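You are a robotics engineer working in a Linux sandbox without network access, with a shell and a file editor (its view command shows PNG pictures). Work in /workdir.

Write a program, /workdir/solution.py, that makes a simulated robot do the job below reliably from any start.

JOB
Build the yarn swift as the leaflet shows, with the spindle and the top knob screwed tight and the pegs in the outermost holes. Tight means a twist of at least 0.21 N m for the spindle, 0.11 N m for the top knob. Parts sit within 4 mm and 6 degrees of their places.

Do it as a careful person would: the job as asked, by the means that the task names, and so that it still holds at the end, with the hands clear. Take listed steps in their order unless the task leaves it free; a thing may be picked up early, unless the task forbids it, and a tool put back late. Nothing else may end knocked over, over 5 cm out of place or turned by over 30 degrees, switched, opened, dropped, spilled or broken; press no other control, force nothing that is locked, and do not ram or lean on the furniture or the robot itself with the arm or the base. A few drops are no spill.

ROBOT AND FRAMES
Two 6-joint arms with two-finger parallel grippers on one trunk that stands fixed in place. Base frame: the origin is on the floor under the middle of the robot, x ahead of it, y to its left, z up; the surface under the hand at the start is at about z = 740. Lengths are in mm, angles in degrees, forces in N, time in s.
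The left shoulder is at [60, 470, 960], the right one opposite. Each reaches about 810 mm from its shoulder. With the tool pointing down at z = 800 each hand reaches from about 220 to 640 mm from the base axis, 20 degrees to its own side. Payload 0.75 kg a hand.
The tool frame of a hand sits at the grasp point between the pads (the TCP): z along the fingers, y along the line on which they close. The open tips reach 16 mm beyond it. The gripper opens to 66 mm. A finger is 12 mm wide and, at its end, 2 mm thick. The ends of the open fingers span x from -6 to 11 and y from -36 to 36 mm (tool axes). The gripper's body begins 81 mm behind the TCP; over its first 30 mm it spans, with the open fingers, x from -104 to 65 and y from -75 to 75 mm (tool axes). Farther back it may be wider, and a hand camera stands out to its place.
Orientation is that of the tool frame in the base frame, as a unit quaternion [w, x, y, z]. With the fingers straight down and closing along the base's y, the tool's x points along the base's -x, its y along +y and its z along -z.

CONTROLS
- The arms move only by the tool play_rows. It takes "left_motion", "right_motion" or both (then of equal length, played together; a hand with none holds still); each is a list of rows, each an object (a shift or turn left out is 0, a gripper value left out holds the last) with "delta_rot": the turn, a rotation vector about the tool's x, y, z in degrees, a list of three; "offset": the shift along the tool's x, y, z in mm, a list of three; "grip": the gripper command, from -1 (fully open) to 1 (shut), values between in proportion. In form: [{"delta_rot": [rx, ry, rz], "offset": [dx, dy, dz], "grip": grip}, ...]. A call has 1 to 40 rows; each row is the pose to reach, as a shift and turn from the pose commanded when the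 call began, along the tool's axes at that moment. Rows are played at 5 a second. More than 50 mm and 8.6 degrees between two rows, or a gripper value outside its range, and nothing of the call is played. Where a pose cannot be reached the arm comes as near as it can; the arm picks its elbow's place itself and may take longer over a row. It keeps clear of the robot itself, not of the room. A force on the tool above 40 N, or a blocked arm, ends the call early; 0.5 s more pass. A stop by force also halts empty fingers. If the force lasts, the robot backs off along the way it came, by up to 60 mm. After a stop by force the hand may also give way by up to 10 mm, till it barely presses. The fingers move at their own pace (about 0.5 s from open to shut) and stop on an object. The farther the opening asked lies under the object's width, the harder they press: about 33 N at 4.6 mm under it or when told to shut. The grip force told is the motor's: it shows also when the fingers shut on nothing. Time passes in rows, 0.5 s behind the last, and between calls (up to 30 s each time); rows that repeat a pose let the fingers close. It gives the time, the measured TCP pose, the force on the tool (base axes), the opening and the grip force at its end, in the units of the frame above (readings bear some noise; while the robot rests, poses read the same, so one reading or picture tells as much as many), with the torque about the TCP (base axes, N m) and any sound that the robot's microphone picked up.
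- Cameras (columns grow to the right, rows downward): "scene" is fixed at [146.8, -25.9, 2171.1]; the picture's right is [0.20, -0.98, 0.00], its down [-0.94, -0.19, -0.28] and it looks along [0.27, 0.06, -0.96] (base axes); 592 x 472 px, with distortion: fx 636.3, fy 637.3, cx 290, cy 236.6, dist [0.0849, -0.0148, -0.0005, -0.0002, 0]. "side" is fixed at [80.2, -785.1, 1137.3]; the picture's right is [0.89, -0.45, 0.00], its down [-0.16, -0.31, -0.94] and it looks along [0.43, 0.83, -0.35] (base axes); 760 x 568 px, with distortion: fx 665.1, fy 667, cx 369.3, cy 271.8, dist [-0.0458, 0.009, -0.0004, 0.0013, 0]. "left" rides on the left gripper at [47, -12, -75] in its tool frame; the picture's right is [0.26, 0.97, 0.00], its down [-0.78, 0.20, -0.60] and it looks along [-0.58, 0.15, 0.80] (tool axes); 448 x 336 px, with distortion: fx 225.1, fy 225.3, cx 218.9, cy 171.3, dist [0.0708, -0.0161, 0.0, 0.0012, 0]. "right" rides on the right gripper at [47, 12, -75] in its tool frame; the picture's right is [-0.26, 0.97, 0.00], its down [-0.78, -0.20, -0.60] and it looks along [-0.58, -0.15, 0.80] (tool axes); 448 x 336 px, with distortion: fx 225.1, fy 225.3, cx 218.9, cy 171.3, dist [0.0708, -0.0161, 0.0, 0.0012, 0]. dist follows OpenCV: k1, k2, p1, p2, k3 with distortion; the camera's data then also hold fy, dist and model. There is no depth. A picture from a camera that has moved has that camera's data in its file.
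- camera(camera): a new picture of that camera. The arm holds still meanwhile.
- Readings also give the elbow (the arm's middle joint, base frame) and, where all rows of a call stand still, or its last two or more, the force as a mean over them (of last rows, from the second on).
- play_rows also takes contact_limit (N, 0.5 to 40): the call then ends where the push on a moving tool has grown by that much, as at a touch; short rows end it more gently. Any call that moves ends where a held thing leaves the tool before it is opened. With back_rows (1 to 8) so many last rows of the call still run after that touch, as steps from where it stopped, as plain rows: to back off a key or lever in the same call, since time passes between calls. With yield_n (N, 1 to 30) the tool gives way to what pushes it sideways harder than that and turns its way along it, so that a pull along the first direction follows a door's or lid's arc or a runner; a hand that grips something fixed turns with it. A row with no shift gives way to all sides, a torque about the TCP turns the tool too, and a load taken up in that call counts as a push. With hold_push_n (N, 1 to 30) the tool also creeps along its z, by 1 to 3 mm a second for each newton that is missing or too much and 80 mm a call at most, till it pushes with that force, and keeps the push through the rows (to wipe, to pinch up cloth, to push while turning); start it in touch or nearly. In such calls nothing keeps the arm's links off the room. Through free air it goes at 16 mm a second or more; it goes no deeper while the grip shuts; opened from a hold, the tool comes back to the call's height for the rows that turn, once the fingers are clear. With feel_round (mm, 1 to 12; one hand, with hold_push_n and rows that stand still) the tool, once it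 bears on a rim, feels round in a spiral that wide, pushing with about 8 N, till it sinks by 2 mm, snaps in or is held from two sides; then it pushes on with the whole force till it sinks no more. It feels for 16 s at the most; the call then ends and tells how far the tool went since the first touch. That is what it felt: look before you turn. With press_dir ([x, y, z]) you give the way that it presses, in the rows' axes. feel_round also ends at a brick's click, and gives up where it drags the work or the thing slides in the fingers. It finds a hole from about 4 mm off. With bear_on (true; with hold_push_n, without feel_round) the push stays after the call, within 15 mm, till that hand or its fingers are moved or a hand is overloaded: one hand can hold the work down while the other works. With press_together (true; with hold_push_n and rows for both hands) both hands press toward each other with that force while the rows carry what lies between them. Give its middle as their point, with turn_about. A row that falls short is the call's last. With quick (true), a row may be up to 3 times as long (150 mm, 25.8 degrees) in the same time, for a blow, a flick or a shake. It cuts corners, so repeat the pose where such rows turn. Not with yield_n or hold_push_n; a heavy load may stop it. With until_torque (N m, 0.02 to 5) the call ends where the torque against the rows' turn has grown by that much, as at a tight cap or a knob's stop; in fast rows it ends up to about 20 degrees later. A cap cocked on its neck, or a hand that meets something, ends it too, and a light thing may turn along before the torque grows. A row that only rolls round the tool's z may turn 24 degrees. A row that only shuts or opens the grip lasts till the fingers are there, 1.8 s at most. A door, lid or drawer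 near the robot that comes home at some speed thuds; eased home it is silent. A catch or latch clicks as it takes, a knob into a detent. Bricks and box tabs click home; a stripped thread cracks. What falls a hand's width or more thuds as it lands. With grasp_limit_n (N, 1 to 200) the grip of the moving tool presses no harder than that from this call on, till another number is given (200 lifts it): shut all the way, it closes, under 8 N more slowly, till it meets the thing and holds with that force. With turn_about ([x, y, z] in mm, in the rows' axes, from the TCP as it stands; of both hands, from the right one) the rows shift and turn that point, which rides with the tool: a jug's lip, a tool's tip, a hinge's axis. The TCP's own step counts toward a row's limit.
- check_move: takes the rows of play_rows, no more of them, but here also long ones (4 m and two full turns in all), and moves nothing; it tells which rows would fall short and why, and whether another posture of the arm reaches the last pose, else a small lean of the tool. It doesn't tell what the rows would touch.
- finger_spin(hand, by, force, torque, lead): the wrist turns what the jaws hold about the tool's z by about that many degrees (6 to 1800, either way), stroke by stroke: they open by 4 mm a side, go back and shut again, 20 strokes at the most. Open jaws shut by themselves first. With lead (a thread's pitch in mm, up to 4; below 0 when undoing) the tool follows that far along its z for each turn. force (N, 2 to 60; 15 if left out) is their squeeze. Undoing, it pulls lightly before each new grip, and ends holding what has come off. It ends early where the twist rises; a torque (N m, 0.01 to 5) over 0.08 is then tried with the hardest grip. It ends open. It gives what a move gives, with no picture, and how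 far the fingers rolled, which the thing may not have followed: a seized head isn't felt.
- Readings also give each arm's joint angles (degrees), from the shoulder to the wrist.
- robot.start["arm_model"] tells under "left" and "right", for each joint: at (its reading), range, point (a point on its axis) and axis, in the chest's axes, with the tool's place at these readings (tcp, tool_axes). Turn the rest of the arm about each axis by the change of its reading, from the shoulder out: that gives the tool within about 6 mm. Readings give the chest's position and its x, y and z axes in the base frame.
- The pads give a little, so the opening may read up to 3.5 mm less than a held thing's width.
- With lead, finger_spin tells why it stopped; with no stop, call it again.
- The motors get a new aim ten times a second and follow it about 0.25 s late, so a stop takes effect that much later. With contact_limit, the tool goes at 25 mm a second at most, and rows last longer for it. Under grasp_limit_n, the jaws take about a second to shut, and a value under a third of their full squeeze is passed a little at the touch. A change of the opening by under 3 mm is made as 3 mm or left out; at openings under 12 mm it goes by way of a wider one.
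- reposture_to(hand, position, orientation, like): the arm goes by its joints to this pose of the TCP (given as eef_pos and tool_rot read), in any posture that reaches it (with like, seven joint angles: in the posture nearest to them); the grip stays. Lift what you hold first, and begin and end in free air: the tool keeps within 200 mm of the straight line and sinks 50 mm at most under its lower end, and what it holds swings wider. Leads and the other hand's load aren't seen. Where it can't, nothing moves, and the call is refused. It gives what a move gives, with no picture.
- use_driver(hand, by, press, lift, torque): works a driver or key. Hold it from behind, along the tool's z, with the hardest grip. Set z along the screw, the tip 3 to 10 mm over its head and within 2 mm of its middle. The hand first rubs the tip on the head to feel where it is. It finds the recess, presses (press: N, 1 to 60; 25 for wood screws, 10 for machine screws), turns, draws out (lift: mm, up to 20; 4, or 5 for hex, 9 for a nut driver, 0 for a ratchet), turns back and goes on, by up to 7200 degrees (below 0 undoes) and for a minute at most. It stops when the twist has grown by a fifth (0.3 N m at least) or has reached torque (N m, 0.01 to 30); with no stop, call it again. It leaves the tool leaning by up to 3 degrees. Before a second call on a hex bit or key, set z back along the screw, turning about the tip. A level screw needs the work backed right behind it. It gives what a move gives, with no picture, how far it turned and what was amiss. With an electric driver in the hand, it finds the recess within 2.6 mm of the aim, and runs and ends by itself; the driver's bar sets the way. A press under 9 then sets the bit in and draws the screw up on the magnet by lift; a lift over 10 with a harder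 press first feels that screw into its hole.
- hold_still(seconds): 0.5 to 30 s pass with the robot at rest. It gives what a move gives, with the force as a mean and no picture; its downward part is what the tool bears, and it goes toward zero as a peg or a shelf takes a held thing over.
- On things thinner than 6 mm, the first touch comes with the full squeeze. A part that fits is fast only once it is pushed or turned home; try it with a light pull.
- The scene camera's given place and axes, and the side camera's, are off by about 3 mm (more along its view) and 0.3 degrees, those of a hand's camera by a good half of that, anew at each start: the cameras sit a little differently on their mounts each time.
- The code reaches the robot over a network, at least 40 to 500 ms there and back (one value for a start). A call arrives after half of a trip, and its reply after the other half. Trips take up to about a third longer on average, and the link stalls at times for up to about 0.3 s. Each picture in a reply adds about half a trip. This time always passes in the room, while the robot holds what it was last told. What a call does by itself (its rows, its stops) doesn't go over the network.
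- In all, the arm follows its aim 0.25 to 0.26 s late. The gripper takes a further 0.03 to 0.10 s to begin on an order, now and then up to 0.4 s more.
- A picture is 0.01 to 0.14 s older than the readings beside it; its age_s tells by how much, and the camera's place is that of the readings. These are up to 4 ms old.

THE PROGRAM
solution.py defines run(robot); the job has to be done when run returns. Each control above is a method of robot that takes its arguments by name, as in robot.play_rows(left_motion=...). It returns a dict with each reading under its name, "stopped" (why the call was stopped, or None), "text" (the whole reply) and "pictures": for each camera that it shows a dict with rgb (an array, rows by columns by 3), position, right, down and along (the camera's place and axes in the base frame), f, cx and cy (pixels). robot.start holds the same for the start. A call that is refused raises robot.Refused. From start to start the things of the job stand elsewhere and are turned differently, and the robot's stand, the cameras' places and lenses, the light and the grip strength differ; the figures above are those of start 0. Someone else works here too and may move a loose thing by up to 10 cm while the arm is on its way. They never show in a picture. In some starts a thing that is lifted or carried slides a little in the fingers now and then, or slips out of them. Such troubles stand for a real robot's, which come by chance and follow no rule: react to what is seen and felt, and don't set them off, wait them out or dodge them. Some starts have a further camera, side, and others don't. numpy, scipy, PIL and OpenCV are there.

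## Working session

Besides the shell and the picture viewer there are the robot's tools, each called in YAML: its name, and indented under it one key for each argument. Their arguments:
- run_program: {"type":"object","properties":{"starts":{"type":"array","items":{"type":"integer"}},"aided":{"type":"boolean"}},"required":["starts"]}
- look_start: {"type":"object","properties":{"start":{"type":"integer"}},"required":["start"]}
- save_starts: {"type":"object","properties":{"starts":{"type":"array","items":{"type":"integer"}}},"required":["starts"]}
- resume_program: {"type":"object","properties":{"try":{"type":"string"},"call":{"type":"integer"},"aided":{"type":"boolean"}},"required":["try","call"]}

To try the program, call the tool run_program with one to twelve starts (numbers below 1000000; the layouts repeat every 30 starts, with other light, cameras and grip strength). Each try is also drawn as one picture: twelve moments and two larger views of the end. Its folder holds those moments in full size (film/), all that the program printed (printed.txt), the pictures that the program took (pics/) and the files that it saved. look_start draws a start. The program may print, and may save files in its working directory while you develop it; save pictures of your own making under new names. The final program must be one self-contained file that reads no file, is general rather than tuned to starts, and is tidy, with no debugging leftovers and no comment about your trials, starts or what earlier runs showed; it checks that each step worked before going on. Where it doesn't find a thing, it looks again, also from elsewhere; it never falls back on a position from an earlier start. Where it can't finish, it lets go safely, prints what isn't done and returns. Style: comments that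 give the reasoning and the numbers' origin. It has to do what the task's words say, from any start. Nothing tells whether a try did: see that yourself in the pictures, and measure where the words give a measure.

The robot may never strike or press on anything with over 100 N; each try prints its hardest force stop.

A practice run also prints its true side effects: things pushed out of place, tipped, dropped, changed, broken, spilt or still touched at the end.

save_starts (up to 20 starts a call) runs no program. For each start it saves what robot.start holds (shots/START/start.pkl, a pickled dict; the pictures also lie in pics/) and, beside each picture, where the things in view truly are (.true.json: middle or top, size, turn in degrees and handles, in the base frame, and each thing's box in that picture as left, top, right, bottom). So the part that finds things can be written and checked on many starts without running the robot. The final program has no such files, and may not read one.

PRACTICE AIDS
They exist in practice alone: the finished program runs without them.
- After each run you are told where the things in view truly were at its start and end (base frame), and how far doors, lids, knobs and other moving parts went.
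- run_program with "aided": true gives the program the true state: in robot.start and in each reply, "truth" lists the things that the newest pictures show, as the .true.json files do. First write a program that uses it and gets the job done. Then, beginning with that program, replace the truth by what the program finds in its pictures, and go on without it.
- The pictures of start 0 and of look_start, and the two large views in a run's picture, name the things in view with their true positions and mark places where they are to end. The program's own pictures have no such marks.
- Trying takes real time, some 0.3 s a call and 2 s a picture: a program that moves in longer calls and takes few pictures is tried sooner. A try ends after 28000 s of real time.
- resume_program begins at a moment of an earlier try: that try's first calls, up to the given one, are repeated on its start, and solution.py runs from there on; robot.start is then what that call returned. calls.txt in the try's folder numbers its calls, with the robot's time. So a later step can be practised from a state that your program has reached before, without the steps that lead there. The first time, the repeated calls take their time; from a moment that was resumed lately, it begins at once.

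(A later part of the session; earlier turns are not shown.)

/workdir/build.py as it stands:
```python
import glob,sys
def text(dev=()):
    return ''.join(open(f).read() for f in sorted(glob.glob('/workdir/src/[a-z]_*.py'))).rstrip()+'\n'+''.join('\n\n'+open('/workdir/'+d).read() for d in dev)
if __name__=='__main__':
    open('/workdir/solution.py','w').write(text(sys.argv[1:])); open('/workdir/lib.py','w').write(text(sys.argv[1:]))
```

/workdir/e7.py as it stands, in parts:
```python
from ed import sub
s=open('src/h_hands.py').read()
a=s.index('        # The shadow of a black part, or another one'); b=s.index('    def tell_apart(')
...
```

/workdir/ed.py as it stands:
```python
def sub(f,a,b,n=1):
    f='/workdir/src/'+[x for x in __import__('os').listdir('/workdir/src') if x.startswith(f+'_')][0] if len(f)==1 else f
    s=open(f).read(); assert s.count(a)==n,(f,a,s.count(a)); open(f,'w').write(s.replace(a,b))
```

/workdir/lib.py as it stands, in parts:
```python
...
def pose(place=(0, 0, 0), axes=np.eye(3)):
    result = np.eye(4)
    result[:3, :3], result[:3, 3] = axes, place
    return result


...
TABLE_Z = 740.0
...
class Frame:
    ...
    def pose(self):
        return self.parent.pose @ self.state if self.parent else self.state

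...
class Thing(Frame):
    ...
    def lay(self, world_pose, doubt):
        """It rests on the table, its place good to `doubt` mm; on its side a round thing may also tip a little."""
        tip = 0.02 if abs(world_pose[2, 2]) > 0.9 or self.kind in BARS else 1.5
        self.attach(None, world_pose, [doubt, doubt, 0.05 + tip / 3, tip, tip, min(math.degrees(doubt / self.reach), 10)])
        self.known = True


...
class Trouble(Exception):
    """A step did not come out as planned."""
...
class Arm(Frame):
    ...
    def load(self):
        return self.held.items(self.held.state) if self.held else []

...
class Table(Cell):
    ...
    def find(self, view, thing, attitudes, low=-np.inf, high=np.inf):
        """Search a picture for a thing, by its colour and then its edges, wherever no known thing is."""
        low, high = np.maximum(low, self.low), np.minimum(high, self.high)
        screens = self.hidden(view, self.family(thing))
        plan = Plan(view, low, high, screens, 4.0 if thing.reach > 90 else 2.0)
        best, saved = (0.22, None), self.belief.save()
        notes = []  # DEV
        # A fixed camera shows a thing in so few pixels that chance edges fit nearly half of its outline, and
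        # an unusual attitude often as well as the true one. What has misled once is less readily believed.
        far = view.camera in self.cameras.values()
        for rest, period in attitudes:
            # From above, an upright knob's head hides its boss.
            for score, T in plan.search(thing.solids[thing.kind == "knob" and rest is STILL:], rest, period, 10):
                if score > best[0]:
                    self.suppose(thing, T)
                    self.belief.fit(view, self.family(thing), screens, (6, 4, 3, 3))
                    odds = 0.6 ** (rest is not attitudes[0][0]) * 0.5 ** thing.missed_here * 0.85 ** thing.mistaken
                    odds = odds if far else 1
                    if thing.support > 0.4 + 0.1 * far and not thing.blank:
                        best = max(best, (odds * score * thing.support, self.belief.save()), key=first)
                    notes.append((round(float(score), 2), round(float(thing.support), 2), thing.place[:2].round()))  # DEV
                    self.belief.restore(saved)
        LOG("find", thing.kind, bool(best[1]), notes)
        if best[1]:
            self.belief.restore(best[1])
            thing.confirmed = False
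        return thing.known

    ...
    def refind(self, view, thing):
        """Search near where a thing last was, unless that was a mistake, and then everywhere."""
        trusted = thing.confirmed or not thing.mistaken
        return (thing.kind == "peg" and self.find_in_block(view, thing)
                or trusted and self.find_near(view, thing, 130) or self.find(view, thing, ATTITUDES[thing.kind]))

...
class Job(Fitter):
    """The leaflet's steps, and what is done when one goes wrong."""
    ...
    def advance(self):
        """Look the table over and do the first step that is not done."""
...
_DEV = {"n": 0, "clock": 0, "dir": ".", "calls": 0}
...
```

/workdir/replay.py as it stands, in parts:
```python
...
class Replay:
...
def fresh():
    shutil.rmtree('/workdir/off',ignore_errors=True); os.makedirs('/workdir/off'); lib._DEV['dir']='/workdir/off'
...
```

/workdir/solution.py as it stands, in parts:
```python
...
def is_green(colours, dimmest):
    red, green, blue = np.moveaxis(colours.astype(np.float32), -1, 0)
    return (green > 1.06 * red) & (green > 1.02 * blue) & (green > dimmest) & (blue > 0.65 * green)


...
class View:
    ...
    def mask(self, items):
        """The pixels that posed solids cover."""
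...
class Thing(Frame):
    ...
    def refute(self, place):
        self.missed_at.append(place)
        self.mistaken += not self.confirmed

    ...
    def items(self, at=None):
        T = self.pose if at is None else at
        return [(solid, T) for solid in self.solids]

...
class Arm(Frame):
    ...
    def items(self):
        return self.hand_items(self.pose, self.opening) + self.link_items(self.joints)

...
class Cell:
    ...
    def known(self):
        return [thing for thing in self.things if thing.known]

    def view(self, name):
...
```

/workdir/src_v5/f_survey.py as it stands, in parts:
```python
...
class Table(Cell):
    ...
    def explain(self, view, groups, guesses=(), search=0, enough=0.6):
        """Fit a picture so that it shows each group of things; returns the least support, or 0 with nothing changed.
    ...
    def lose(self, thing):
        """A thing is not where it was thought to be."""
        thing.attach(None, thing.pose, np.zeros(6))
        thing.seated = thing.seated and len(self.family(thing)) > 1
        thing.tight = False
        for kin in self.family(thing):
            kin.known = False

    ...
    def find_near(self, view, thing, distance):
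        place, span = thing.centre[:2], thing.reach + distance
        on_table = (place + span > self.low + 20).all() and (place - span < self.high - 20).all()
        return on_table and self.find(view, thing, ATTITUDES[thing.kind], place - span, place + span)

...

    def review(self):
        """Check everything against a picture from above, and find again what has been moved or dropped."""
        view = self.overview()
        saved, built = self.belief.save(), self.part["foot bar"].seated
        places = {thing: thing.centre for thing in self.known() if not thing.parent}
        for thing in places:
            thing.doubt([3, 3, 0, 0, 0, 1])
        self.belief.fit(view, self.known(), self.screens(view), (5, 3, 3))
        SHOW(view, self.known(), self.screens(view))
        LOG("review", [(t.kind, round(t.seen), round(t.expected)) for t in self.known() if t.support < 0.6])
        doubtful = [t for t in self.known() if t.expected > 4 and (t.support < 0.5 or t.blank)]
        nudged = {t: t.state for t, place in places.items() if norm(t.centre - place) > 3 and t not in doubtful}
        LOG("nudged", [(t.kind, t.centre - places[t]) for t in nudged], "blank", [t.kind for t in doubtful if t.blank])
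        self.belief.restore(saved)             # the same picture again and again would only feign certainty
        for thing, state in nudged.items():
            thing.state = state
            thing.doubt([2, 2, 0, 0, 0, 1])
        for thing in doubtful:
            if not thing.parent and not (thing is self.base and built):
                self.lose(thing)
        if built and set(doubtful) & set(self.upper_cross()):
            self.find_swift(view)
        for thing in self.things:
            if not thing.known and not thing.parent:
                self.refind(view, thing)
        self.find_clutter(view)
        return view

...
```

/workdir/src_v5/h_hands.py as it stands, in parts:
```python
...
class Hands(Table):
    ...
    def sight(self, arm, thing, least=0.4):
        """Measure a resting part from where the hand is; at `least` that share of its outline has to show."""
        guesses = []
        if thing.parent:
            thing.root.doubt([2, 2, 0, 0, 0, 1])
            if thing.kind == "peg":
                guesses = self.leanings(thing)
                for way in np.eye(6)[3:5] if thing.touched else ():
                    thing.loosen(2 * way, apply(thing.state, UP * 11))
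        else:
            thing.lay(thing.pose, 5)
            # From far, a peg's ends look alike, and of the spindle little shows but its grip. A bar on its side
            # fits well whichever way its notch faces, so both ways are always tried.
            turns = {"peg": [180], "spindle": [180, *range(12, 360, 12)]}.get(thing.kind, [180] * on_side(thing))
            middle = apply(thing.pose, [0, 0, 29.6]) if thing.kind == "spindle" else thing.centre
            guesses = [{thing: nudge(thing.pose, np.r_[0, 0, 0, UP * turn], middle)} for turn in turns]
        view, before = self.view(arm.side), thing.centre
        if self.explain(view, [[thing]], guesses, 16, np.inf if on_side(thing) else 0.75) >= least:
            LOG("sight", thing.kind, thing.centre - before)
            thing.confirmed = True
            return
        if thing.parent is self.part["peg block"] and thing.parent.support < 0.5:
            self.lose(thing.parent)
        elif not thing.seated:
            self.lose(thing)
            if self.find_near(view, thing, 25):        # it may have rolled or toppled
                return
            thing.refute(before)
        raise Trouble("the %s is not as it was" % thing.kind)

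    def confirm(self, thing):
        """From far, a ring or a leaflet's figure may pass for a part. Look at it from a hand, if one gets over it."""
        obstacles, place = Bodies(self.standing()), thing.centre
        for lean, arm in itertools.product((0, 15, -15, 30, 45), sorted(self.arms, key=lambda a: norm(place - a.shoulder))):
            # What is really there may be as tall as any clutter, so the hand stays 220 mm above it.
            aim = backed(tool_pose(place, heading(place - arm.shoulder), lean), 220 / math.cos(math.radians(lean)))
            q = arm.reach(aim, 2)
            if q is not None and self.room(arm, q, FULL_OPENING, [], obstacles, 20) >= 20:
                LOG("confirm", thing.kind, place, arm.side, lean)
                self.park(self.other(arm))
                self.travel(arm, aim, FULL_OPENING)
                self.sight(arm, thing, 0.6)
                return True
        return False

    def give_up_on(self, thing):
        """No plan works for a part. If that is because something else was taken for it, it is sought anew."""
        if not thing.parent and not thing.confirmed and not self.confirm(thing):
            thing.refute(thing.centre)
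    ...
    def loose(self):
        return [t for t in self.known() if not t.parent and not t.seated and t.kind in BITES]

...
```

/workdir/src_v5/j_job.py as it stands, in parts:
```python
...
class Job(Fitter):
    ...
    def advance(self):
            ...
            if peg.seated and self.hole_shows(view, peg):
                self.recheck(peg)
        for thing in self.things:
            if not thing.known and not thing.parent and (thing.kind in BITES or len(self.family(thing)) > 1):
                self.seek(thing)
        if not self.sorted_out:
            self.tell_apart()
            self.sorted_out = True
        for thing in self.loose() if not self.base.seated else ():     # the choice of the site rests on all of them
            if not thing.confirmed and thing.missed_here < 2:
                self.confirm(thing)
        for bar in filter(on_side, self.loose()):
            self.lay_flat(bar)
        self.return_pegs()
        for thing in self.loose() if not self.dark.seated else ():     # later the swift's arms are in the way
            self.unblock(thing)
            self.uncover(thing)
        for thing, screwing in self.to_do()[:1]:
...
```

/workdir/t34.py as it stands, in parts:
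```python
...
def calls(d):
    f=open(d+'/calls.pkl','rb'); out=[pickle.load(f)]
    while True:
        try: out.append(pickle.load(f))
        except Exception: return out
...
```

View /workdir/m343.png

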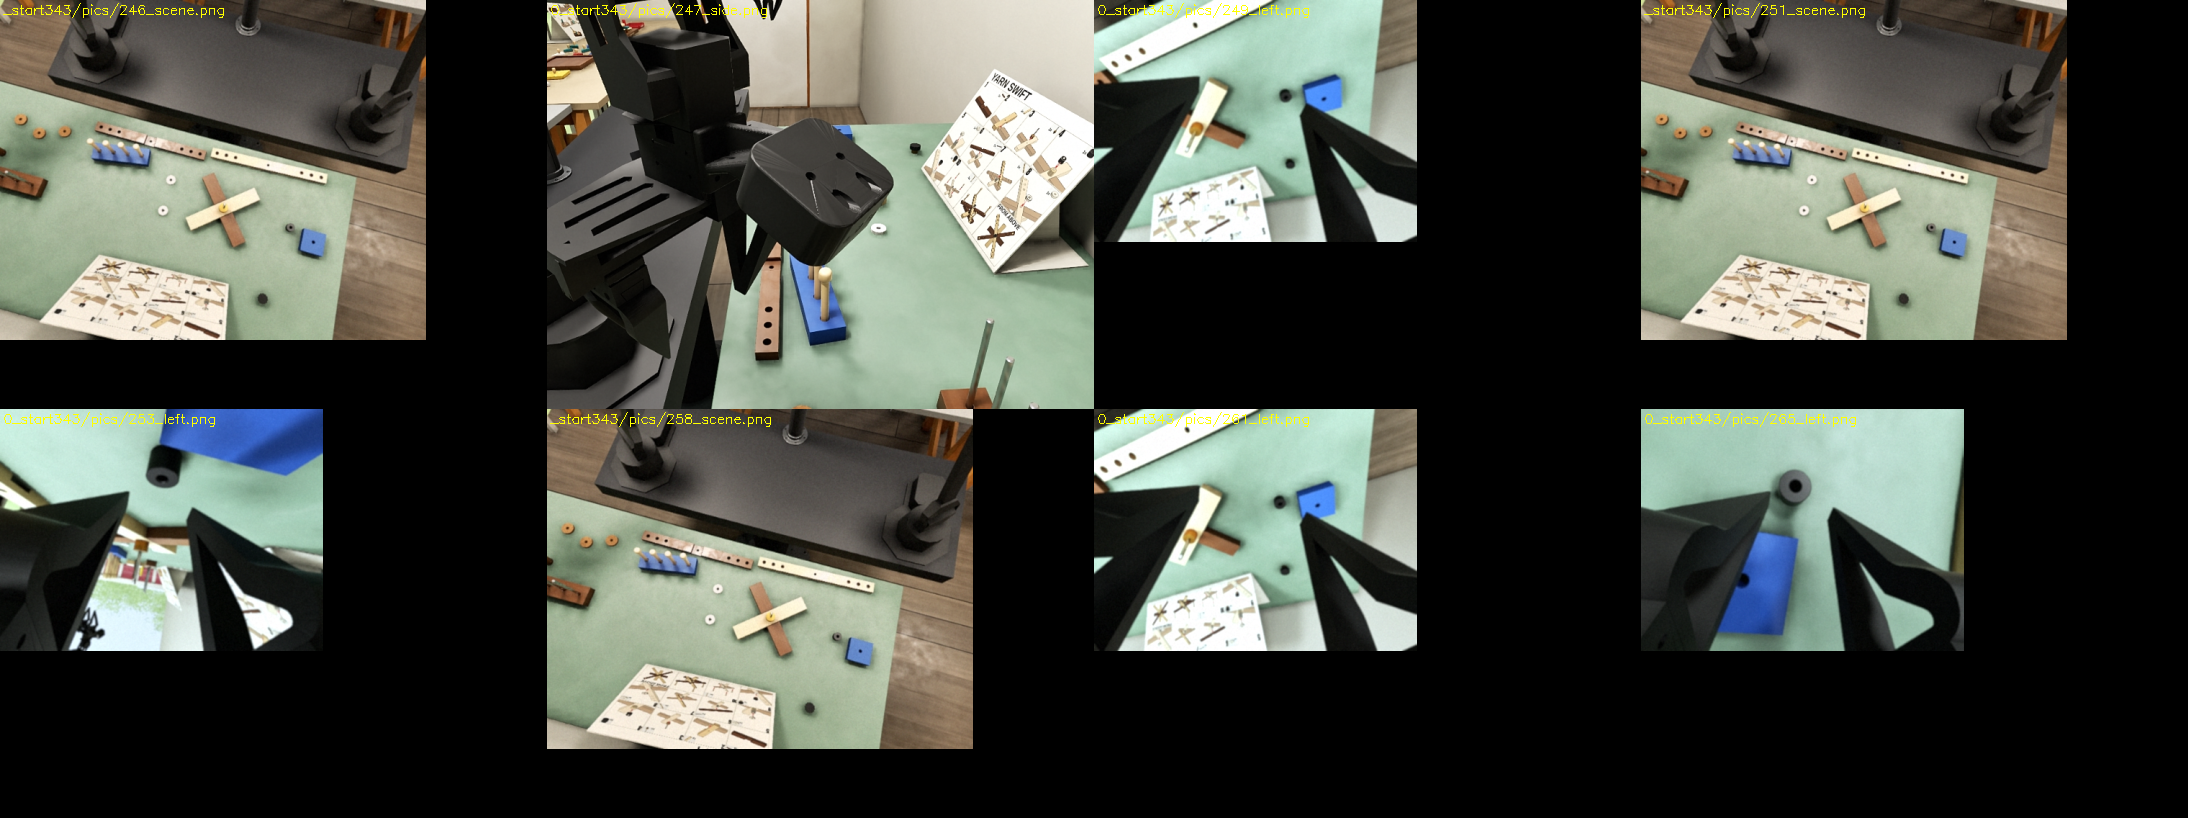

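View /workdir/m340.png

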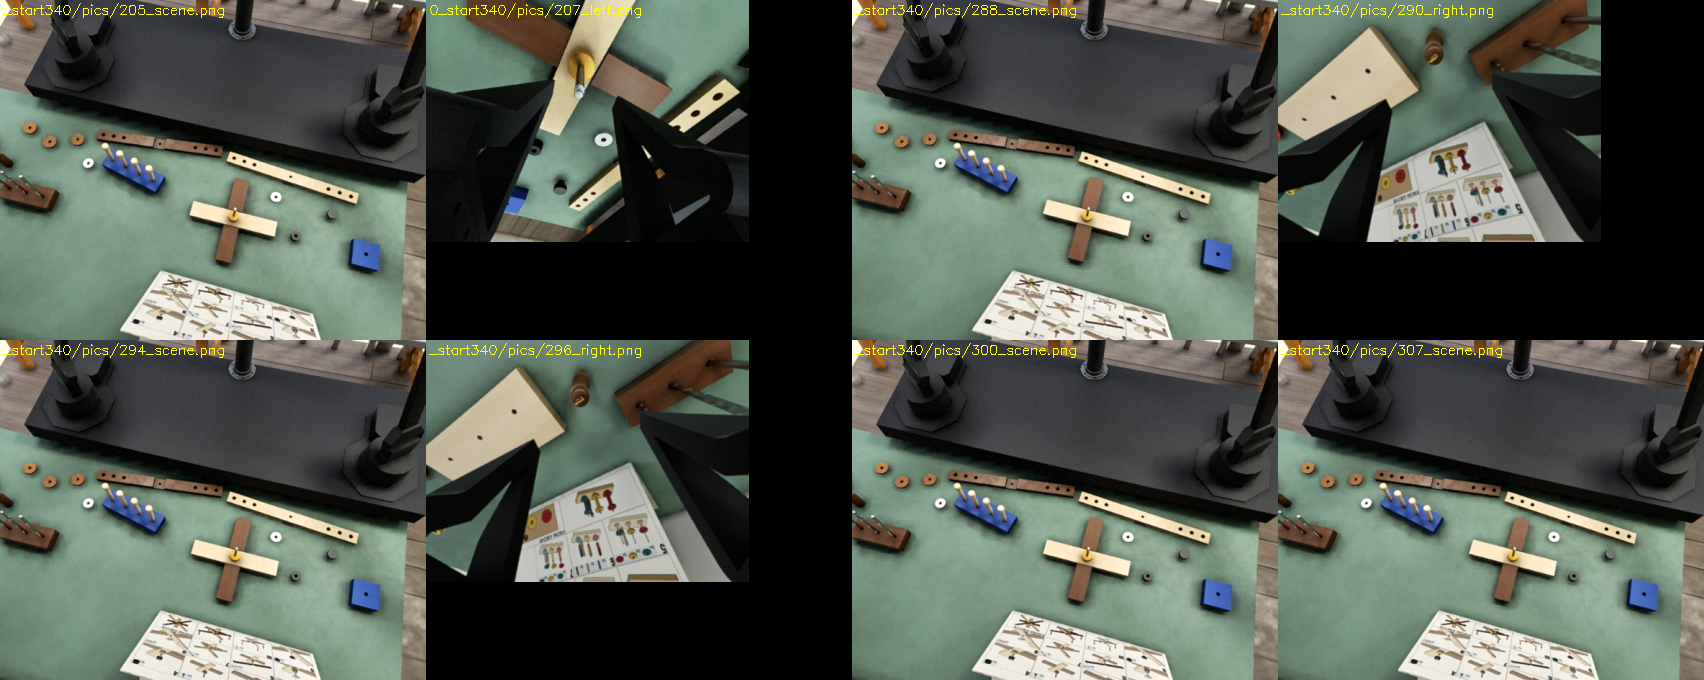

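```bash
cd /workdir && cp -r src src_v5b 2>/dev/null; cp final_v5.py solution.py; grep -n -A7 "def is_green\|def mask\|def save\|def restore\|def refute\|def missed_here" src/*.py | cut -d- -f3- | cut -c1-170
for d in runs/060_start33{6,9} runs/060_start34{2,7} runs/061_start343; do echo $d $(stat -c %y $d/solution.py | cut -c12-19) $(ls -t $d/pics/*.png | tail -1 | xargs stat -c %y | cut -c12-19) $(stat -c %y $d/film.png | cut -c12-19); done; stat -c '%y %n' runs/059_start3{24,35}/film.png runs/059_start324/solution.py
python3 - <<'E'
from ed import sub
sub('src/f_survey.py','''        doubtful = [t for t in self.known() if t.expected > 4 and (t.support < 0.5 or t.blank)]
''','''        doubtful = [t for t in self.known() if t.expected > 4 and (t.support < 0.5 or t.blank)]
''')
sub('src/f_survey.py','''        for thing in doubtful:
            if not thing.parent and not (thing is self.base and built):
''','''        for thing in doubtful:
            if not thing.parent and not (thing is self.base and built) and not self.still_there(view, thing):
''')
sub('src/f_survey.py','''    def review(self):
''','''    def still_there(self, view, thing):
        """From far, glare blurs a small part's edges. If a hand has seen it, it is enough that it hides the green."""
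        covered = view.mask(thing.items()) > 0
        return thing.confirmed and thing.reach < 30 and covered.any() and is_green(view.colour, 50)[covered].mean() < 0.4

    def review(self):
''')
sub('src/h_hands.py','''            if self.find_near(view, thing, 25):        # it may have rolled or toppled
                return
            thing.refute(before)
''','''            # It may have rolled or toppled; but then it has to fit no worse.
            if self.find_near(view, thing, 25) and self.explain(view, [[thing]]) >= least:
                thing.confirmed = True
                return
            self.lose(thing)
            thing.refute(before)
''')
sub('src/j_job.py','''        for thing in self.loose() if not self.base.seated else ():     # the choice of the site rests on all of them
''','''        for thing in self.loose() if not self.dark.seated else ():     # a false find would block the site or a grip
''')
E
git diff --no-index --stat src_v5 src
```

```text
src/b_vision.py:18:def is_green(colours, dimmest):
    red, green, blue = np.moveaxis(colours.astype(np.float32), -1, 0)
    return (green > 1.06 * red) & (green > 1.02 * blue) & (green > dimmest) & (blue > 0.65 * green)


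def table_colour(rgb):
    """The colour of the well-lit part of the green table."""
    colours = cv2.blur(rgb, (5, 5))[::3, ::3]

src/b_vision.py:106:    def mask(self, items):
        """The pixels that posed solids cover."""
        image, to_camera = np.zeros(self.rgb.shape[:2], np.uint8), inverse(self.camera.pose)
        share = np.linspace(0, 1, 12)[:, None, None]
        for solid, T in items:
            corners = apply(to_camera @ T, solid.corners)
            points = (corners[solid.edges[:, 0]] * share + corners[solid.edges[:, 1]] * (1 - share)).reshape(-1, 3)
            points = points[points[:, 2] > 5]

src/c_world.py:67:    def save(self):
        return self.cov.copy(), [(frame, frame.parent, frame.state.copy(), frame.known) for frame in self.frames]

src/c_world.py:70:    def restore(self, saved):
        self.cov = saved[0].copy()
        for frame, parent, state, known in saved[1]:
            frame.parent, frame.state, frame.known = parent, state.copy(), known


class Frame:
    """A pose relative to a parent frame; its errors are shifts and turns along the parent's axes."""

src/c_world.py:149:    def missed_here(self):
        return sum(norm(self.centre - place) < 25 for place in self.missed_at)

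src/c_world.py:152:    def refute(self, place):
        self.missed_at.append(place)
        self.mistaken += not self.confirmed

    @property
    def root(self):
        return self.parent.root if isinstance(self.parent, Thing) else self

runs/060_start336 16:13:24 00:00:00 00:00:00
runs/060_start339 16:13:41 00:00:00 00:00:00
runs/060_start342 16:13:21 00:00:00 00:00:00
runs/060_start347 16:14:04 00:00:00 00:00:00
runs/061_start343 17:29:40 00:00:00 00:00:00
1970-01-01 00:00:00.000000000 +0000 runs/059_start324/film.png
1970-01-01 00:00:00.000000000 +0000 runs/059_start335/film.png
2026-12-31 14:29:37.047403593 +0000 runs/059_start324/solution.py
bash: git: command not found
```

```bash
cd /workdir && export OMP_NUM_THREADS=1 OPENBLAS_NUM_THREADS=1; stat -c '%y %z %n' runs/060_start339 runs/060_start339/pics runs/060_start339/film.png runs/060_start347/film.png runs/061_start343/film.png runs/059_start324/film.png| cut -c12-19,48-55,72-; python3 build.py dev_log.py; python3 final.py final_v6.py; cp final_v6.py solution.py
cat > t70.py <<'E'
import lib,replay,numpy as np,sys,glob,time
from lib import *
replay.fresh()
def scene_view(d,job,n):
    R=job.robot
    i=max(i for i,(nm,kw,r) in enumerate(R.calls[:n]) if kw.get('camera')=='scene'); R.i=i
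    return job.view('scene')
for d,truth in (('runs/061_start340',{'knob':(309,378),'spacer':(415,301),'washer':(309,229)}),('runs/061_start343',{'spacer':(441,315),'knob':(674,275),'washer':(394,-110)})):
    st=sorted(glob.glob(d+'/state_spindle_[0-9]*'))[0].split('/')[-1]
    job=replay.load(d,st); view=scene_view(d,job,job.robot.i)
    for k,xy in truth.items():
        t=job.part[k]; t.confirmed=True; out=[]
        for off in ((0,0),(3,3),(-3,-3),(8,0),(0,15),(15,0),(-25,0),(0,-40),(40,0)):
            t.lay(pose([xy[0]+off[0],xy[1]+off[1],TABLE_Z]),5)
            out.append(round(float(is_green(view.colour,50)[view.mask(t.items())>0].mean()),2))
        print(d[-3:],k,round(t.reach),out)
# the hand's look at the post must now refute the spacer
R=replay.Replay('runs/061_start340'); lib._DEV['calls']=0
job=Job(R)
try: job.advance()
except BaseException as e: print('->',repr(e))
sp=job.part['spacer']; print(sp.known,sp.confirmed,sp.missed_at,sp.mistaken)
view=scene_view('',job,22); print(job.refind(view,sp),sp.centre)
E
timeout 100 python3 t70.py; tail -8 off/log.txt | cut -c1-400
```

```text
16:54:0616:54:06 runs/060_start339
16:53:2816:53:28 runs/060_start339/pics
00:00:0016:54:06 runs/060_start339/film.png
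00:00:0016:46:17 runs/060_start347/film.png
00:00:0017:56:07 runs/061_start343/film.png
00:00:0015:05:10 runs/059_start324/film.png
unknown set()
unused {'run'}
unused attrs set()
2627 lines; long: []
340 knob 19 [0.26, 0.28, 0.37, 0.38, 0.61, 0.57, 0.9, 1.0, 1.0]
340 spacer 16 [0.33, 0.3, 0.44, 0.4, 0.68, 0.6, 0.96, 0.62, 1.0]
340 washer 16 [0.19, 0.24, 0.3, 0.37, 0.52, 0.56, 0.82, 1.0, 1.0]
343 spacer 16 [0.22, 0.37, 0.17, 0.43, 0.73, 0.66, 0.7, 0.93, 0.97]
343 knob 19 [0.42, 0.48, 0.44, 0.47, 0.84, 0.65, 1.0, 1.0, 1.0]
343 washer 16 [0.09, 0.19, 0.01, 0.25, 0.35, 0.4, 0.27, 0.43, 0.77]
-> Trouble('the spacer is not as it was')
False False [array([ 412.82, -581.58,  750.01])] 1
False [ 412.9  -583.12  753.02]
[22 66] nudged [] blank []
[24 71] explain [('spacer', 11, 42, '')]
[24 71] explain [('knob', 42, 43, '')]
[24 71] confirm spacer [ 412.82 -581.58  750.01] right 0
[27 78] explain [('spacer', 7, 21, '')]
[27 78] find spacer True [(0.4, 0.38, array([ 414., -587.])), (0.41, 0.54, array([ 418., -592.]))]
[27 78] explain [('spacer', 11, 22, '')]
[28 78] find spacer False [(0.6, 0.6, array([ 411., -586.])), (0.47, 0.51, array([206.,  49.])), (0.45, 0.13, array([330., 372.])), (0.44, 0.33, array([416., 303.])), (0.44, 0.12, array([190., 508.])), (0.42, 0.39, array([ 392., -145.])), (0.41, 0.41, array([455., 503.])), (0.41, 0.26, array([189., 534.])), (0.4, 0.14, array([190., 486.])), (0.4, 0.39, array([ 528., -448.])), (0.6, 0.59, array([ 4
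```

```bash
cd /workdir && export OMP_NUM_THREADS=1 OPENBLAS_NUM_THREADS=1
python3 - <<'E'
from ed import sub
sub('src/h_hands.py','''            # It may have rolled or toppled; but then it has to fit no worse.
            if self.find_near(view, thing, 25) and self.explain(view, [[thing]]) >= least:
                thing.confirmed = True
                return
            self.lose(thing)
            thing.refute(before)
''','''            if self.find_near(view, thing, 25):        # it may have rolled or toppled
                thing.confirmed = self.explain(view, [[thing]]) >= 0.6
                return
            thing.refute(before)
''')
sub('src/h_hands.py','''                self.sight(arm, thing, 0.6)
                return True
''','''                self.sight(arm, thing, 0.6)
                if thing.confirmed:
                    return True
                self.lose(thing)
                thing.refute(place)
                raise Trouble("something else was taken for the %s" % thing.kind)
''')
sub('src/f_survey.py','[covered].mean() < 0.4','[covered].mean() < 0.55')
sub('src/f_survey.py','''        """From far, glare blurs a small part's edges. If a hand has seen it, it is enough that it hides the green."""
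        covered = view.mask(thing.items()) > 0
''','''        """From far, glare blurs a small part's edges. If a hand has seen it, it is enough that it hides the green."""
        covered = view.mask(thing.items()) > 0     # with its blurred rim, up to half of this is green all the same
''')
E
grep -h "spacer" runs/061_start343/log.txt | grep "find\|review\|TROUBLE\|confirm" | cut -c1-330 | head -20; echo; grep -h -A2 " confirm " runs/059_*/log.txt runs/061_*/log.txt | grep -v "^--" | cut -c1-110 | grep "confirm\|explain" | head -70
```

```text
[3 9] find spacer True [(0.8, 0.66, array([679., 268.]))]
[24 72] TROUBLE base bar the spacer and the knob are not told apart 
[200 437] find spacer True [(0.49, 0.12, array([ 428., -667.])), (0.47, 0.17, array([ 458., -701.])), (0.43, 0.13, array([ 442., -685.])), (0.54, 0.28, array([ 419., -670.])), (0.5, 0.51, array([ 448., -704.])), (0.42, 0.29, array([ 430., -690.]))]
[200 437] TROUBLE spacer the spacer lies otherwise than was planned for 
[205 444] review [('spacer', 1, 3)]
[205 444] confirm spacer [ 457.7  -700.16  753.03] right 0
[207 450] find spacer False [(0.34, 0.35, array([ 455., -697.])), (0.35, 0.45, array([ 459., -706.]))]
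[207 450] TROUBLE spacer the spacer is not as it was 
[211 454] find spacer False [(0.48, 0.44, array([450., 303.])), (0.41, 1.0, array([ 457., -695.])), (0.4, 0.29, array([ 570., -520.])), (0.37, 0.4, array([ 570., -616.])), (0.36, 0.39, array([ 571., -591.])), (0.35, 0.41, array([ 571., -541.])), (0.33, 0.38, array([ 572., -570.])), (0.32, 0.61, array([506., 398.])), (0.31, 0.38,
[212 454] find spacer False [(0.46, 0.44, array([574.,  97.])), (0.45, 0.16, array([558.,  56.])), (0.4, 0.31, array([568.,  76.])), (0.37, 0.42, array([578., 117.])), (0.26, 0.35, array([ 522., -512.])), (0.24, 0.4, array([575., 138.])), (0.56, 0.41, array([562.,  44.])), (0.52, 0.44, array([576.,  69.])), (0.47, 0.58, array([5
[214 459] find spacer True [(0.84, 0.73, array([442., 311.])), (0.83, 0.96, array([442., 300.]))]
[218 472] find spacer True [(0.71, 0.41, array([443., 319.])), (0.79, 0.53, array([432., 319.])), (0.45, 0.01, array([455., 338.]))]
[218 472] TROUBLE spacer the spacer lies otherwise than was planned for 
[223 482] review [('spacer', 2, 9)]
[223 482] find spacer True [(0.5, 0.57, array([444., 311.])), (0.44, 1.0, array([ 458., -695.])), (0.39, 0.47, array([ 570., -516.])), (0.37, 0.22, array([ 574., -614.])), (0.36, 0.42, array([ 572., -589.])), (0.36, 0.36, array([ 572., -548.])), (0.35, 0.58, array([505., 399.])), (0.32, 0.41, array([506., 375.])), (0.3, 0.39, ar
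[303 608] review [('spindle', 1, 6), ('spacer', 0, 0)]
[353 685] review [('washer', 0, 0), ('spacer', 0, 0)]
[395 747] review [('washer', 0, 0), ('spacer', 0, 0)]
[444 829] review [('spindle', 0, 1), ('washer', 0, 0), ('spacer', 0, 0)]
[489 893] review [('spindle', 0, 0), ('washer', 0, 0), ('washer', 1, 4), ('spacer', 0, 0)]

[206 330] confirm spacer [559.07 209.39 750.01] left 15
[208 335] explain [('spacer', 21, 22, '')]
[24 69] confirm spacer [469.73 185.31 750.  ] left 0
[26 71] explain [('spacer', 22, 22, '')]
[26 71] confirm knob [558.29 375.37 752.  ] left 0
[28 74] explain [('knob', 22, 22, '')]
[24 72] confirm washer [607.27 213.53 744.01] left 15
[26 75] explain [('washer', 24, 24, '')]
[24 71] confirm spacer [ 412.82 -581.58  750.01] right 0
[27 78] explain [('spacer', 7, 21, '')]
[27 78] confirm knob [342.95 150.85 752.  ] left 0
[30 84] explain [('knob', 22, 22, '')]
[31 84] confirm knob [678.84 270.27 752.  ] left 15
[33 87] explain [('knob', 22, 22, '')]
[205 444] confirm spacer [ 457.7  -700.16  753.03] right 0
[207 450] explain [('spacer', 8, 18, '')]
```

```bash
cd /workdir && export OMP_NUM_THREADS=1 OPENBLAS_NUM_THREADS=1
python3 - <<'E'
from ed import sub
sub('src/f_survey.py','''                    odds = 0.6 ** (rest is not attitudes[0][0]) * 0.5 ** thing.missed_here * 0.85 ** thing.mistaken
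                    odds = odds if far else 1
''','''                    unusual = rest is not attitudes[0][0]
                    odds = 0.6 ** unusual * 0.5 ** thing.missed_here * 0.85 ** thing.mistaken
                    # Even from a hand, a small black cylinder looks much the same standing and lying.
                    odds = odds if far else 0.7 ** (unusual and thing.kind in ("spacer", "knob"))
''')
E
python3 build.py dev_log.py; python3 final.py final_v6.py; cp final_v6.py solution.py; cp -r src src_v6; diff final_v5.py solution.py
cat > t71.py <<'E'
import lib,replay,numpy as np,glob
from lib import *
replay.fresh()
R=replay.Replay('runs/061_start340'); lib._DEV['calls']=0
job=Job(R)
try: job.advance()
except BaseException as e: print('->',repr(e))
sp=job.part['spacer']; print(sp.known,sp.confirmed,sp.missed_at,sp.mistaken)
# the knob that a hand has seen must survive the review
job=replay.load('runs/061_start340','state_footbar_122.pkl'); R=job.robot
R.i=max(i for i,(n,k,r) in enumerate(R.calls[:R.i]) if k.get('camera')=='scene')
knob=job.part['knob']; knob.lay(pose([309,378,TABLE_Z]),1); knob.known=knob.confirmed=True
job.park=lambda arm:None
job.review(); print('knob',knob.known,knob.confirmed,knob.centre)
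E
timeout 60 python3 t71.py
```

```text
unknown set()
unused {'run'}
unused attrs set()
2631 lines; long: []
1190,1191c1190,1193
<                     odds = 0.6 ** (rest is not attitudes[0][0]) * 0.5 ** thing.missed_here * 0.85 ** thing.mistaken
<                     odds = odds if far else 1
---
>                     unusual = rest is not attitudes[0][0]
>                     odds = 0.6 ** unusual * 0.5 ** thing.missed_here * 0.85 ** thing.mistaken
>                     # Even from a hand, a small black cylinder looks much the same standing and lying.
>                     odds = odds if far else 0.7 ** (unusual and thing.kind in ("spacer", "knob"))
1363a1366,1370
>     def still_there(self, view, thing):
>         """From far, glare blurs a small part's edges. If a hand has seen it, it is enough that it hides the green."""
>         covered = view.mask(thing.items()) > 0     # with its blurred rim, up to half of this is green all the same
>         return thing.confirmed and thing.reach < 30 and covered.any() and is_green(view.colour, 50)[covered].mean() < 0.55
> 
1379c1386
<             if not thing.parent and not (thing is self.base and built):
---
>             if not thing.parent and not (thing is self.base and built) and not self.still_there(view, thing):
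1680a1688
>                 thing.confirmed = self.explain(view, [[thing]]) >= 0.6
1696c1704,1708
<                 return True
---
>                 if thing.confirmed:
>                     return True
>                 self.lose(thing)
>                 thing.refute(place)
>                 raise Trouble("something else was taken for the %s" % thing.kind)
2544c2556
<         for thing in self.loose() if not self.base.seated else ():     # the choice of the site rests on all of them
---
>         for thing in self.loose() if not self.dark.seated else ():     # a false find would block the site or a grip
-> Trouble('the spacer is not as it was')
False False [array([ 412.82, -581.58,  750.01])] 1
knob True True [309. 378. 752.]
```

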